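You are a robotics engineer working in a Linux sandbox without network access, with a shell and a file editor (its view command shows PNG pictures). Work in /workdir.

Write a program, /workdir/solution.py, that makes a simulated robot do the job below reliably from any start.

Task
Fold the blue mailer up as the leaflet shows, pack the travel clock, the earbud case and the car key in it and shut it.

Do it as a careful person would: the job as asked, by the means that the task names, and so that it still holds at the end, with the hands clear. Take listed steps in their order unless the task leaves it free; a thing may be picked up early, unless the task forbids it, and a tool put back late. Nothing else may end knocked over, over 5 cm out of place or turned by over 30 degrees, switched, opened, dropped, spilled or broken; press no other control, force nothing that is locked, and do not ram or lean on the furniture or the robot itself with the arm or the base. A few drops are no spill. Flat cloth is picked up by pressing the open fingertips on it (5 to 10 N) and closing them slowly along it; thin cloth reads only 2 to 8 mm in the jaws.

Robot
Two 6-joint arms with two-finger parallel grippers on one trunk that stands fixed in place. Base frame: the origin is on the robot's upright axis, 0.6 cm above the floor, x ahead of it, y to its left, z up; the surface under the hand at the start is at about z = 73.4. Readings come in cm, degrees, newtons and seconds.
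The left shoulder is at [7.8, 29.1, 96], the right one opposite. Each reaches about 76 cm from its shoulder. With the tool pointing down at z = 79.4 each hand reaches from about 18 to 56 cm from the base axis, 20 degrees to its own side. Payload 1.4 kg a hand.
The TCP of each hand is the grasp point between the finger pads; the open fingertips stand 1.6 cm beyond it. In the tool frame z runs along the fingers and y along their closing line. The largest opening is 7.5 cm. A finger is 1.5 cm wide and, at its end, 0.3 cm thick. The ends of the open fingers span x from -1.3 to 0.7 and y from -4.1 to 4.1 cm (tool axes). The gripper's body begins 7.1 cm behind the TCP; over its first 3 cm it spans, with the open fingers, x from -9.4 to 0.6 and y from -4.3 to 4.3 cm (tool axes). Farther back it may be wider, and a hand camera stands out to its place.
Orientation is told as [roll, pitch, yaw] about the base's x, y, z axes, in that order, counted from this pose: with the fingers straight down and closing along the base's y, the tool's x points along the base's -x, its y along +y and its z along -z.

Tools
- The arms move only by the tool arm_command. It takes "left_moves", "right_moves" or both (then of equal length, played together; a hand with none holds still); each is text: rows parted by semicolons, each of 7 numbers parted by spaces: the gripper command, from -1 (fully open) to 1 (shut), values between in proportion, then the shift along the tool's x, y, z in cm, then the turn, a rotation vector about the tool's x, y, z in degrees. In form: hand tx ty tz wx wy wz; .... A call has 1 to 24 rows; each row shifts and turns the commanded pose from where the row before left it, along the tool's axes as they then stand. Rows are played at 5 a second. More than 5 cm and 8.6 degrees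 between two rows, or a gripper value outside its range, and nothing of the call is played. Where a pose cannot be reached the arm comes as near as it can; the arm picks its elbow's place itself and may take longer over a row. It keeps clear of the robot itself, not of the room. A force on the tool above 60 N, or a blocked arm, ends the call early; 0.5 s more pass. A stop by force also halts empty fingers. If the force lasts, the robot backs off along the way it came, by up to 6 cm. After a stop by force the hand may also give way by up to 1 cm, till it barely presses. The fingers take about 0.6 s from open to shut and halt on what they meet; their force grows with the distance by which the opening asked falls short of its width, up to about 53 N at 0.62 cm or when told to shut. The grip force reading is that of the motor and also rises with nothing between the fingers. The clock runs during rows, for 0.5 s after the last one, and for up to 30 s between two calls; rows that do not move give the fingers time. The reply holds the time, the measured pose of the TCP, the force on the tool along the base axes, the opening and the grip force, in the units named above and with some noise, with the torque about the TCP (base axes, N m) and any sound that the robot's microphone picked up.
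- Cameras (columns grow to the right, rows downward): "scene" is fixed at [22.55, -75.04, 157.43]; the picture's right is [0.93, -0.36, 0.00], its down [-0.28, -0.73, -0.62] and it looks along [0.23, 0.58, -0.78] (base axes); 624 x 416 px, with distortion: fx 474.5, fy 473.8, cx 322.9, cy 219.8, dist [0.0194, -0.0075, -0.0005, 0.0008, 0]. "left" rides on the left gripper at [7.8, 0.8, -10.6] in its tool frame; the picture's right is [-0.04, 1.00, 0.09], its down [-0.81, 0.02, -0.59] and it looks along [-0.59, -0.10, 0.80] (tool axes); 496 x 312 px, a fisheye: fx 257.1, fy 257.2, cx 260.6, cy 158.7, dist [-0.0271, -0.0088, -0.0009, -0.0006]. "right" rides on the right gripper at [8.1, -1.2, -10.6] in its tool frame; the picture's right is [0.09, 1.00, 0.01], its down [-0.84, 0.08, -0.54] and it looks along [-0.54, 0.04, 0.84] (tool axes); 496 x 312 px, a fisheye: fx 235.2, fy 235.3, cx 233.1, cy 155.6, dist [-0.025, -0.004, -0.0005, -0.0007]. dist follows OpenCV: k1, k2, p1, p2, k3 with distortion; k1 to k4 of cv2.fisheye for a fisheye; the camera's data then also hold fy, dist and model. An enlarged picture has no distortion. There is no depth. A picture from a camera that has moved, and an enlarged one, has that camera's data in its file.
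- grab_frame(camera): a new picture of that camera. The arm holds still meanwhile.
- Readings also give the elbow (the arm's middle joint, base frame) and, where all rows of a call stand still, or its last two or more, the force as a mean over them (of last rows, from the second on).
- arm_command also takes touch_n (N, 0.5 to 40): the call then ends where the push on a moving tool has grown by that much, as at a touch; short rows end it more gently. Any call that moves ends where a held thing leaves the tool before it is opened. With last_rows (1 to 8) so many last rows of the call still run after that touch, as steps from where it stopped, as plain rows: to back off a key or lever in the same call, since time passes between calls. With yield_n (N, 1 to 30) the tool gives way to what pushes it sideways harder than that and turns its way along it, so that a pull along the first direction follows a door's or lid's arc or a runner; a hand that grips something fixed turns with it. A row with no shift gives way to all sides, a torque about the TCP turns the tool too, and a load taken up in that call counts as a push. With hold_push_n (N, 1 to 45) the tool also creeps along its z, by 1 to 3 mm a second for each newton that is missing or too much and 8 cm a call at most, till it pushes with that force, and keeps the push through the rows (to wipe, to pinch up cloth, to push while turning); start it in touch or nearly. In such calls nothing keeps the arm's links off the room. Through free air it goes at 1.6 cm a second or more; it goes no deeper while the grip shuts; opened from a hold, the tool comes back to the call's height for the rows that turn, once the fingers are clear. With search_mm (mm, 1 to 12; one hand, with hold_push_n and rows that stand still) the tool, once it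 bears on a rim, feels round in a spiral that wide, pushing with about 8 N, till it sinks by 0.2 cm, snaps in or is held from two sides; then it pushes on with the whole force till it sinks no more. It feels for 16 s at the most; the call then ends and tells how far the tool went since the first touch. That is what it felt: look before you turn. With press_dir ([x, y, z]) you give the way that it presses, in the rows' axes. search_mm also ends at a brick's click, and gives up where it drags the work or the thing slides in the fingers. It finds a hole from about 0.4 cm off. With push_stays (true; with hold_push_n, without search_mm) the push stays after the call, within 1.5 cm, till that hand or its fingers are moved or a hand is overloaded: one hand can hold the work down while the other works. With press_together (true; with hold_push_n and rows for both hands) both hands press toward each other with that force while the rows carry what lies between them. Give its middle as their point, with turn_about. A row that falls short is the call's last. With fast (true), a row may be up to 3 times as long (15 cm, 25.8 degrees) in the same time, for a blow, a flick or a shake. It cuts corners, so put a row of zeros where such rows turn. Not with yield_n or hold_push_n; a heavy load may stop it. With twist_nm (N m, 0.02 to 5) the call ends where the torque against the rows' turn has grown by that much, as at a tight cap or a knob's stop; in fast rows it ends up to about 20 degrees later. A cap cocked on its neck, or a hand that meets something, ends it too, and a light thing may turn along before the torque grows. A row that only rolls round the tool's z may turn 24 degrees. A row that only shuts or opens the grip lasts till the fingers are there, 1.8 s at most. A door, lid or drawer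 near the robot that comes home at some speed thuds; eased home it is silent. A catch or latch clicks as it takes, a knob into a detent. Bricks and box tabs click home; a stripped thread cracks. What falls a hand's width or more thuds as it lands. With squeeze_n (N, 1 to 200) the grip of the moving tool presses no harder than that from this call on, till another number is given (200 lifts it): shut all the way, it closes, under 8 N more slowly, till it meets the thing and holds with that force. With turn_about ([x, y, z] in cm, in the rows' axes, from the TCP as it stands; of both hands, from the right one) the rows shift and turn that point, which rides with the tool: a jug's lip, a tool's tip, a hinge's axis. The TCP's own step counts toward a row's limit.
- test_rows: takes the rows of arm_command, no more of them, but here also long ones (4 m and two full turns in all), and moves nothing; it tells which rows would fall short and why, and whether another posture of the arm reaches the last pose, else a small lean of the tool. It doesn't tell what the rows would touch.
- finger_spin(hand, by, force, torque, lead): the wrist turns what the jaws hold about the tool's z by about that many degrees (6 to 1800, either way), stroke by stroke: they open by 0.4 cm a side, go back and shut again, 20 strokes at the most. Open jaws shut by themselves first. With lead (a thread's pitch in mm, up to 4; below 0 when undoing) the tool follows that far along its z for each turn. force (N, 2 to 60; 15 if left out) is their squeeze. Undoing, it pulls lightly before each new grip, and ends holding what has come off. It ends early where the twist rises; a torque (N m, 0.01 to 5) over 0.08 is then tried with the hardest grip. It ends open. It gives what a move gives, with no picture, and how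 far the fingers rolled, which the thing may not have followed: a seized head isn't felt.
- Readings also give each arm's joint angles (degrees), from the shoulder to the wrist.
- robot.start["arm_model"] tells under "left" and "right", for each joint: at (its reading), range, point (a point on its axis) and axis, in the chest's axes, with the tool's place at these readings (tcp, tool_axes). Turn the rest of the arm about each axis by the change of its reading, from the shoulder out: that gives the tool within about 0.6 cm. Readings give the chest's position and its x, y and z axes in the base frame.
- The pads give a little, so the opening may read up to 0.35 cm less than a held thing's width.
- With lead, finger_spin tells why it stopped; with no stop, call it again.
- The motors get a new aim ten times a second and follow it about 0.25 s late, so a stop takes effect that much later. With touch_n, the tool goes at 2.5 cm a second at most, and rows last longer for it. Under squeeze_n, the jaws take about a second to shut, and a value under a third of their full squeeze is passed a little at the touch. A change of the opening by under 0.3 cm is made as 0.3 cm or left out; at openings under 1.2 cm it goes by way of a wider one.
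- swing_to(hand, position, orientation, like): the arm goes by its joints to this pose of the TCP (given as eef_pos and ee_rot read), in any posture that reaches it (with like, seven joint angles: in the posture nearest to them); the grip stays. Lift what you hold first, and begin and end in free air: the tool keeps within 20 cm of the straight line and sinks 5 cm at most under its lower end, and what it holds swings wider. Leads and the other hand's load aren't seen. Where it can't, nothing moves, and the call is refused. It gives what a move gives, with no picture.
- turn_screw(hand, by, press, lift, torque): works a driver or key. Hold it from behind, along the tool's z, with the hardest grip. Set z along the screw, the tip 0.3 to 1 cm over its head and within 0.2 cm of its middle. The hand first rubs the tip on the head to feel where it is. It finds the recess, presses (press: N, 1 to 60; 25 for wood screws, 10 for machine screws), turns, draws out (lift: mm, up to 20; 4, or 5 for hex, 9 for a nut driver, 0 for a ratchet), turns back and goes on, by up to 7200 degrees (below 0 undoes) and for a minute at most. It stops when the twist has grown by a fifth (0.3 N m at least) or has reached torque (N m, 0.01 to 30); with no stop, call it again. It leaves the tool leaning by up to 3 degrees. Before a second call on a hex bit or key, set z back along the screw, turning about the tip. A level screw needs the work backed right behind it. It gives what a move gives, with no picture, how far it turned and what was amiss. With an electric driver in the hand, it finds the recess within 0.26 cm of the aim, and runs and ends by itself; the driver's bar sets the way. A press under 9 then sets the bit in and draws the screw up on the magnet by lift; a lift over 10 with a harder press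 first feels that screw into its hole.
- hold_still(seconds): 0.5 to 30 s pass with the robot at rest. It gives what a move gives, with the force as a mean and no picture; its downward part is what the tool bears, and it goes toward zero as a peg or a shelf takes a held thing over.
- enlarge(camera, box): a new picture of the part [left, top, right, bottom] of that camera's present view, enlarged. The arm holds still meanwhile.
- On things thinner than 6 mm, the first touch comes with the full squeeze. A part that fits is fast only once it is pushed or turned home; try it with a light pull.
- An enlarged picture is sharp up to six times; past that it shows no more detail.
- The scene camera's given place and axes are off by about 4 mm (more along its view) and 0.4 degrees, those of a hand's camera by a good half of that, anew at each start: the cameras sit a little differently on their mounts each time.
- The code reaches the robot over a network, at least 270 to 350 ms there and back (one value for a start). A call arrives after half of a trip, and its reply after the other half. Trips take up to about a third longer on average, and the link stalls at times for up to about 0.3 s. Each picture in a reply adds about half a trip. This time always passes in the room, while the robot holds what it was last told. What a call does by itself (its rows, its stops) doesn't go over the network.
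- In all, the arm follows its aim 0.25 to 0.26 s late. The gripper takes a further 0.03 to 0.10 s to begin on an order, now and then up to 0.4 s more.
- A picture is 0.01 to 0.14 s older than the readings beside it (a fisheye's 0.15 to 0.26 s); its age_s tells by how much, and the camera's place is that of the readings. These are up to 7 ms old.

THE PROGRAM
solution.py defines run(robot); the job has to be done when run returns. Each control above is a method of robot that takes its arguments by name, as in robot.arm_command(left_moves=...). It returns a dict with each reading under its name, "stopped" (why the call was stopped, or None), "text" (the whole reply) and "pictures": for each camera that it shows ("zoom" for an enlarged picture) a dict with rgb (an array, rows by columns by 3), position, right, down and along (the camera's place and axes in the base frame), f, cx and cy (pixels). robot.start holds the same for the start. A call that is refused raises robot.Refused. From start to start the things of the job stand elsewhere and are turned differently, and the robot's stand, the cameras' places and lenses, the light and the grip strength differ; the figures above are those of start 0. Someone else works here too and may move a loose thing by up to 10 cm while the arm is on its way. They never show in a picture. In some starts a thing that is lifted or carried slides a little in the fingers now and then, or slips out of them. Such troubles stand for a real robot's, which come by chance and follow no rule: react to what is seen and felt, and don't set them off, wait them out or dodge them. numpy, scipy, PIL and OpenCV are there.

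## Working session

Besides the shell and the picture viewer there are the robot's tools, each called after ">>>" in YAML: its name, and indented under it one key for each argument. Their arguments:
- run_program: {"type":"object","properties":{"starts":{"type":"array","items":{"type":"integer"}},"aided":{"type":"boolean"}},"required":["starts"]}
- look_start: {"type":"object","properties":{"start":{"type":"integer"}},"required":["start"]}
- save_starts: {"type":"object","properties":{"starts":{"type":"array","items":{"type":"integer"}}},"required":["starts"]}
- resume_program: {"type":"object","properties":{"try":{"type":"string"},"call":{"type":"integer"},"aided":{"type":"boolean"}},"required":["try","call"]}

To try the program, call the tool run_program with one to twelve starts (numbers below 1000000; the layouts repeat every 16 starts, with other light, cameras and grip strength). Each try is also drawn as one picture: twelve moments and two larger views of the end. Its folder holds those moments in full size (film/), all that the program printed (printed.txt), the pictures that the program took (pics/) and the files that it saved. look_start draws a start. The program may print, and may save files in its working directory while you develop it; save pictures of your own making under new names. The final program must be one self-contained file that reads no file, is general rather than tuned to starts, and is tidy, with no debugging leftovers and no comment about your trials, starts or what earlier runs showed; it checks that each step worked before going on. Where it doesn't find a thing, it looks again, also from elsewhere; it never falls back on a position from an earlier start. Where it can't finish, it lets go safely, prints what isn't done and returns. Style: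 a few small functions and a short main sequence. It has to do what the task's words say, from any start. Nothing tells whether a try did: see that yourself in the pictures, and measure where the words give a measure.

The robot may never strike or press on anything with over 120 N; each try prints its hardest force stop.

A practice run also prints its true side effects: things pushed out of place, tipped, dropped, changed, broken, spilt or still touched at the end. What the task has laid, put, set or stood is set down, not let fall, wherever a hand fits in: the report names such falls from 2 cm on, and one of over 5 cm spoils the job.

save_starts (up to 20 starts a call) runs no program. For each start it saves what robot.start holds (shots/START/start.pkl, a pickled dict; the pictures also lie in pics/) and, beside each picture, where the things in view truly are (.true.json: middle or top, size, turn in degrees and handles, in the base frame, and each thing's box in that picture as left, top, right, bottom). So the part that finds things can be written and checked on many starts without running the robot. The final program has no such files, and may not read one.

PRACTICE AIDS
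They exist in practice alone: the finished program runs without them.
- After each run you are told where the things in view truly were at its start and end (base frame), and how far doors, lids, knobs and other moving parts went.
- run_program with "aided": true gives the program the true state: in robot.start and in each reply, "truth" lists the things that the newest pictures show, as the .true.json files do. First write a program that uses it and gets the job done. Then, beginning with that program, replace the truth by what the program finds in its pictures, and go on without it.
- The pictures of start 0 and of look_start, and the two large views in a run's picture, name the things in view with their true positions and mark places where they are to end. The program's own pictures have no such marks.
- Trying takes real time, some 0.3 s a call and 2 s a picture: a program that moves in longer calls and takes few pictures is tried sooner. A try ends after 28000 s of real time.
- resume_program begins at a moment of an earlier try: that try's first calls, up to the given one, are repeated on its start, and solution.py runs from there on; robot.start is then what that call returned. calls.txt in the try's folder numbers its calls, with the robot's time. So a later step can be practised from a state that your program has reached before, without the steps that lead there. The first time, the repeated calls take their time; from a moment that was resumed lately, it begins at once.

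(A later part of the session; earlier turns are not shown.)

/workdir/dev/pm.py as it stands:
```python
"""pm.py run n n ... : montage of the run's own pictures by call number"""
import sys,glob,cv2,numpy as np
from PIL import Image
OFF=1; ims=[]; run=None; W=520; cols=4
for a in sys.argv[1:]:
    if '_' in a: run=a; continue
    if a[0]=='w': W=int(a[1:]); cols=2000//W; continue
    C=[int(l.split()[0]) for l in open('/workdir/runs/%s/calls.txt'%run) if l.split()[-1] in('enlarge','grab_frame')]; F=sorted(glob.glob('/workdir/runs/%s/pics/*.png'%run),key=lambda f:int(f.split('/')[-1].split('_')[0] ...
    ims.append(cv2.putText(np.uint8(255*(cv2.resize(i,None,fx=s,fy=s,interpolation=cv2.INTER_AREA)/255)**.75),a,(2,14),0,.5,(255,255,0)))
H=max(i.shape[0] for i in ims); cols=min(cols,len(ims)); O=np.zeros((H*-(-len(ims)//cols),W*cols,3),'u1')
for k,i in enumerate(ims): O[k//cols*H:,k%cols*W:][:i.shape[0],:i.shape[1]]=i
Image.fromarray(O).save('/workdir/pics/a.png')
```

```bash
cd /workdir; python3 dev/pm.py w500 127_start200 746 127_start202 727 127_start203 749 127_start206 732 127_start208 684 127_start209 719 127_start211 801 127_start214 768 127_start228 811 127_start229 725 127_start231 770 127_start233 724; cp pics/a.png pics/packed_127.png
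python3 - <<'E'
import glob,cv2,numpy as np
from PIL import Image
ims=[]
for d in sorted(glob.glob('runs/127_*')):
    f=sorted(glob.glob(d+'/pics/*.png'),key=lambda f:int(f.split('/')[-1].split('_')[0]))[-1]
    i=np.array(Image.open(f).convert('RGB')); s=min(500/i.shape[1],360/i.shape[0])
    i=np.uint8(255*(cv2.resize(i,None,fx=s,fy=s,interpolation=cv2.INTER_AREA)/255)**.75)
    ims.append(cv2.putText(i,d[-3:],(2,14),0,.5,(255,255,0)))
O=np.zeros((360*3,2000,3),'u1')
for k,i in enumerate(ims): O[k//4*360:,k%4*500:][:i.shape[0],:i.shape[1]]=i
Image.fromarray(O).save('pics/end_127.png')
E
grep -nEi "open\(|imwrite|imread|pickle|debug|truth|TODO|start [0-9]|trial" solution.py; tail -n 70 solution.py
```

```text
299:        todo = [{h: rows[min(i, len(rows) - 1)] for h, rows in plans.items()}
301:        while todo:
302:            todo = self.play(todo, options)
316:    def play(self, todo, options):
319:        for row in todo:
325:        moves = {h + '_moves': '; '.join(row_text(a[h], b[h]) for a, b in zip(rows[:done], rows[1:])) for h in todo[0]}
681:        while (value := merit(trial := np.clip(state + sign * size * way, LEAST, MOST))) > best:
682:            state, best = trial, value
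713:            trials = [state + (angle - state @ axis[h]) * axis[h] for angle in range(*SWINGS[h.rstrip('+-')], 7)]
714:            trials = [climb(merit, s, [axis[h]], [2.5]) for s in sorted(trials, key=merit)[-2:]]
715:            state = max([state] + trials, key=merit)
1718:def reopen(c):
    work(c, Step('slide the blank into reach', lambda: at_station(c, LAID, 2.5, 6), shove), tries=12)


def raise_walls(c):
    work(c, Step('lift the front wall', bent(c, 15, 'front'), prise_front))
    work(c, Step("lift the lid's flap", bent(c, 15, 'back', 'lid', 'flap'), prise_flap),
         Step('raise the back wall', bent(c, 36, 'back'), raise_back),
         Step('crease the back wall', lambda: c.angle('back') > 75 and 'base' not in c.held.values(), crease_back))
    work(c, Step('raise the front wall', bent(c, 42, 'front'), raise_front), facing(c))


def ear_steps(c):
    return [Step('fold the %s ear' % wall, bent(c, 65, wall + ' ear+'), partial(fold_ear, wall=wall))
            for wall in ('back', 'front')]


def fold_ears(c):
    for c.mirrored in (c.mirrored, not c.mirrored):
        work(c, facing(c), *ear_steps(c))


def lock_sides(c):
    rolled = bent(c, 255, 'outer+', 'top+', 'inner+')
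    for c.mirrored in (c.mirrored, not c.mirrored):
        work(c, facing(c), Step('lift the side flap', bent(c, 11, 'outer+', 'top+', 'inner+'), prise_side),
             Step('raise the side wall', lambda: 2 * c.angle('outer+') + c.angle('inner+') > 42, raise_side),
             Step('lock the side wall', lambda: c.count['tabs', c.mirrored] > 1 and rolled(), lock_side))


def pack_things(c):
    steps = [Step('pack the ' + name, partial(packed, c, name), partial(pack, name=name)) for name in SLOTS]
    work(c, facing(c), *steps, tries=10)
    for c.mirrored in (c.mirrored, not c.mirrored):
        work(c, facing(c), Step('make room by the side wall', lambda: c.count['room', c.mirrored], make_room))


def fold_lid(c):
    free = Step("free the lid's wing", lambda: c.angle('wing+') > 50 or not c.count['sweep', c.mirrored], free_wing)
    for c.mirrored in (c.mirrored, not c.mirrored):
        work(c, facing(c), free, Step("fold the lid's wing", bent(c, 80, 'wing+'), fold_wing))
    work(c, Step("crease the lid's flap", bent(c, 35, 'flap'), crease_flap))


def close_lid(c):
    work(c, Step('raise the lid again', lambda: not 35 < c.angle('lid') < 70, reopen),
         facing(c)._replace(done=lambda: c.angle('lid') > 35 or at_station(c, FACING, 4, 15)),
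         Step("crease the lid's hinge", bent(c, 98, 'back', 'lid'), crease_lid),
         Step('shut the lid', bent(c, 178, 'back', 'lid'), shut))


STAGES = (('find the mailer', calibrate),
          ('find the three things', survey),
          ('lay the blank ready', lay_ready),
          ('raise the front and back walls', raise_walls),
          ('fold the ears in', fold_ears),
          ('lock the side walls', lock_sides),
          ('pack the three things', pack_things),
          ("fold the lid's wings and flap", fold_lid),
          ('shut the lid', close_lid))


def run(robot):
    c = Cell(robot)
    for index, (_, stage) in enumerate(STAGES):
        try:
            stage(c)
        except (Stuck, robot.Refused) as why:
            print('Stopped: %s. Not done: %s.' % (why, '; '.join(what for what, _ in STAGES[index:])))
            return withdraw(c)
    print('The mailer is folded, packed and shut.')
```

View /workdir/pics/packed_127.png

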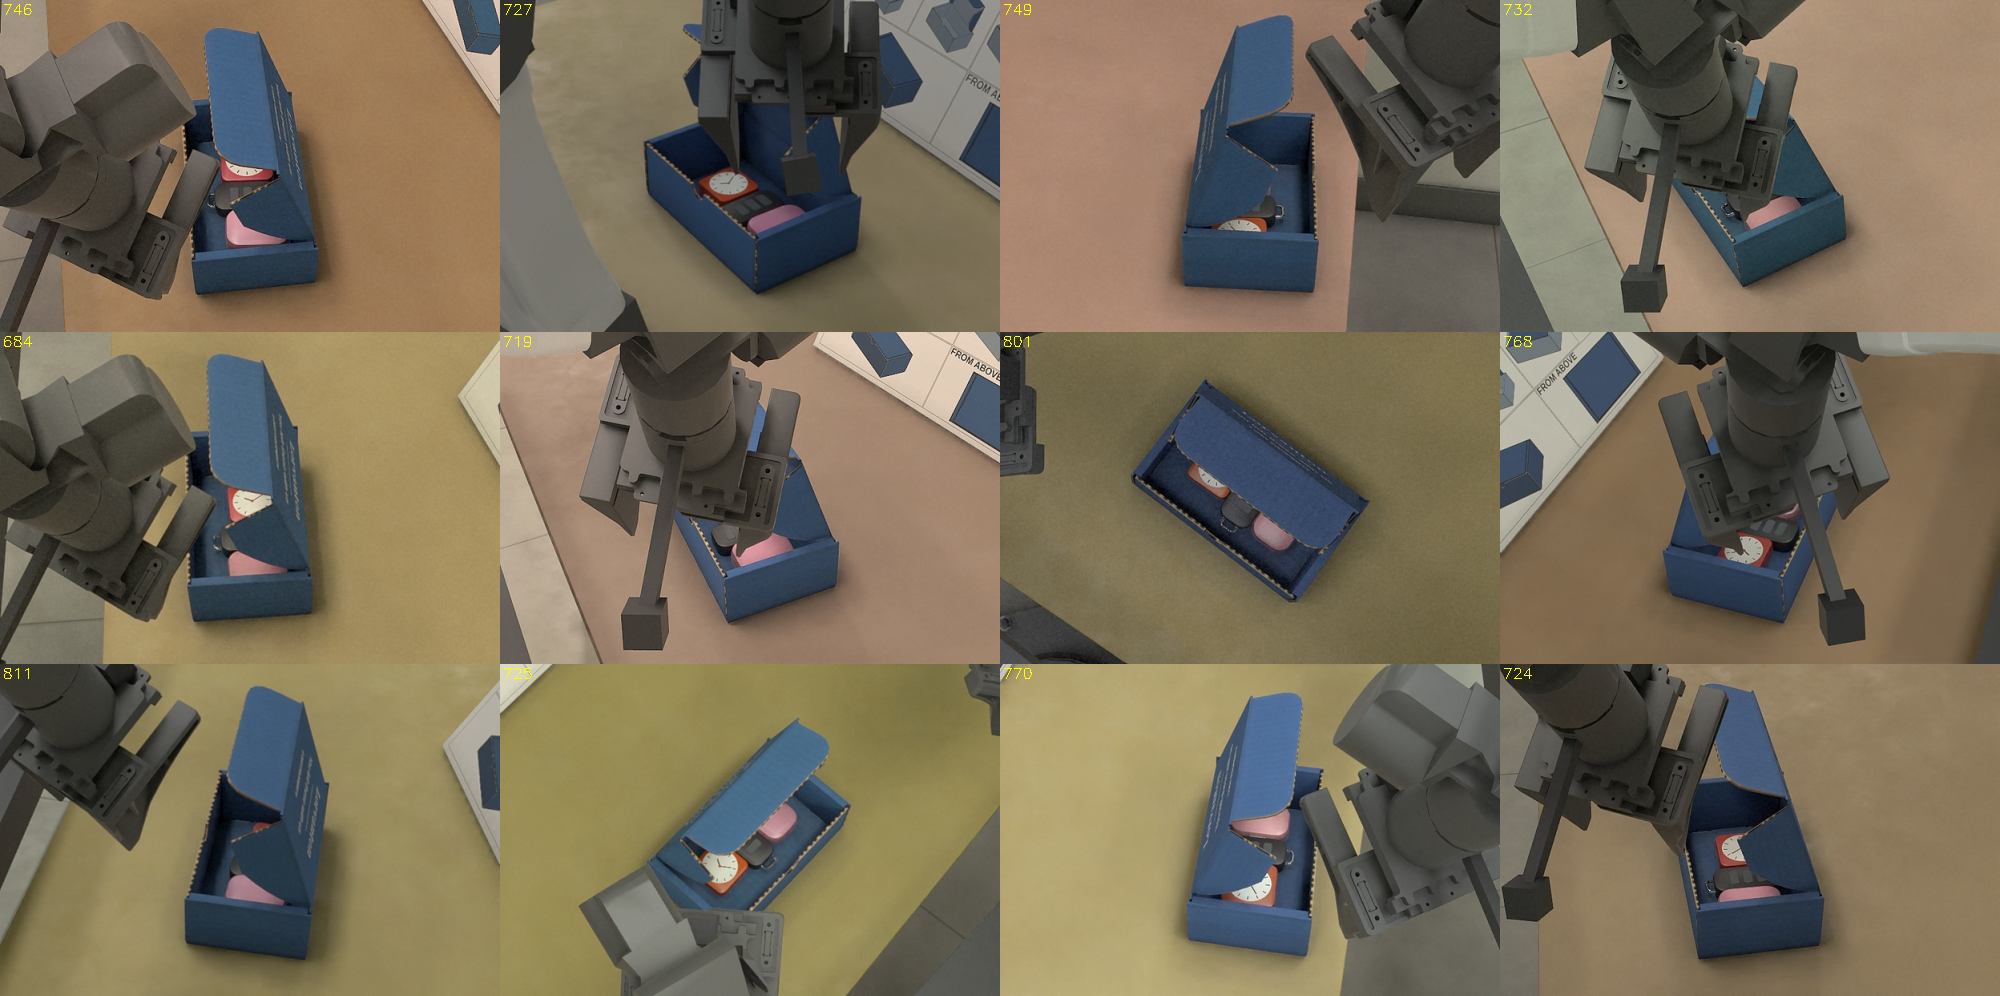

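View /workdir/pics/end_127.png

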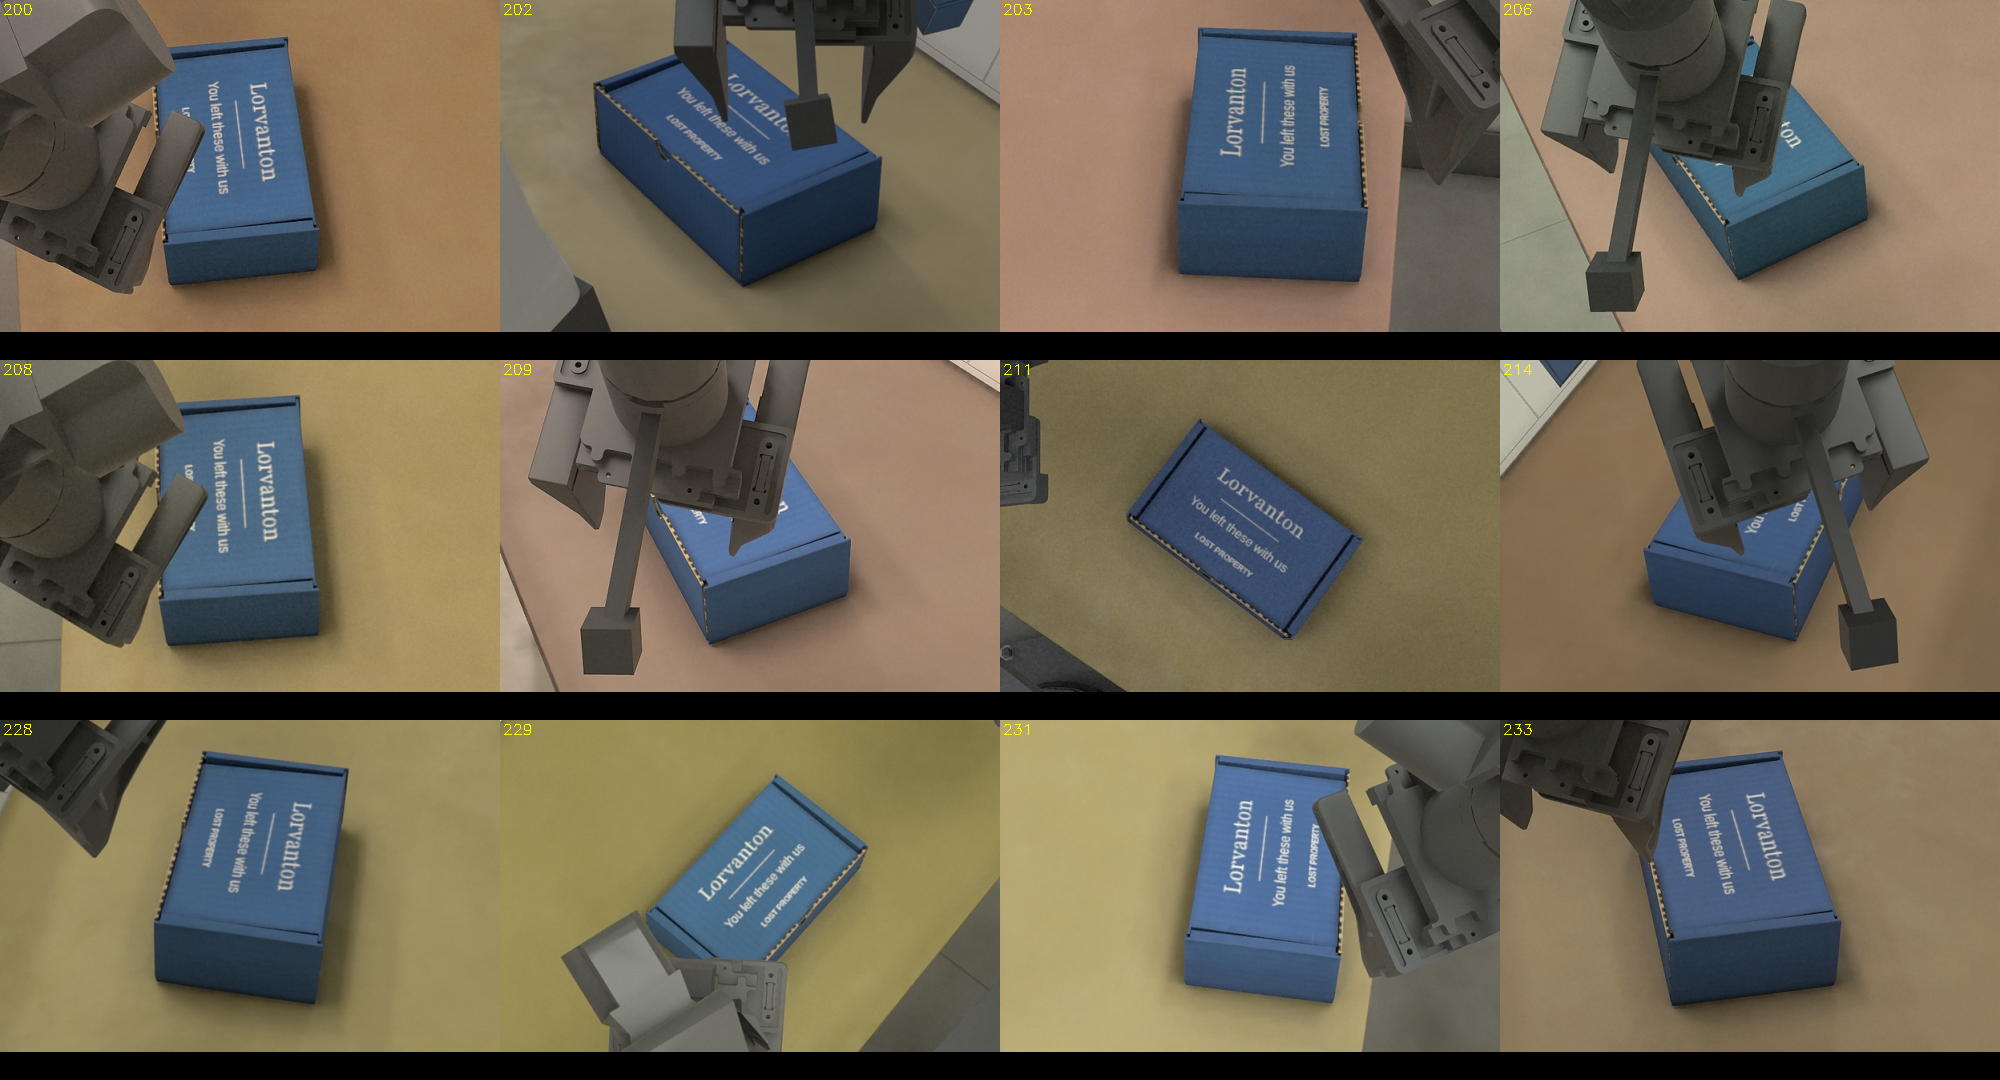

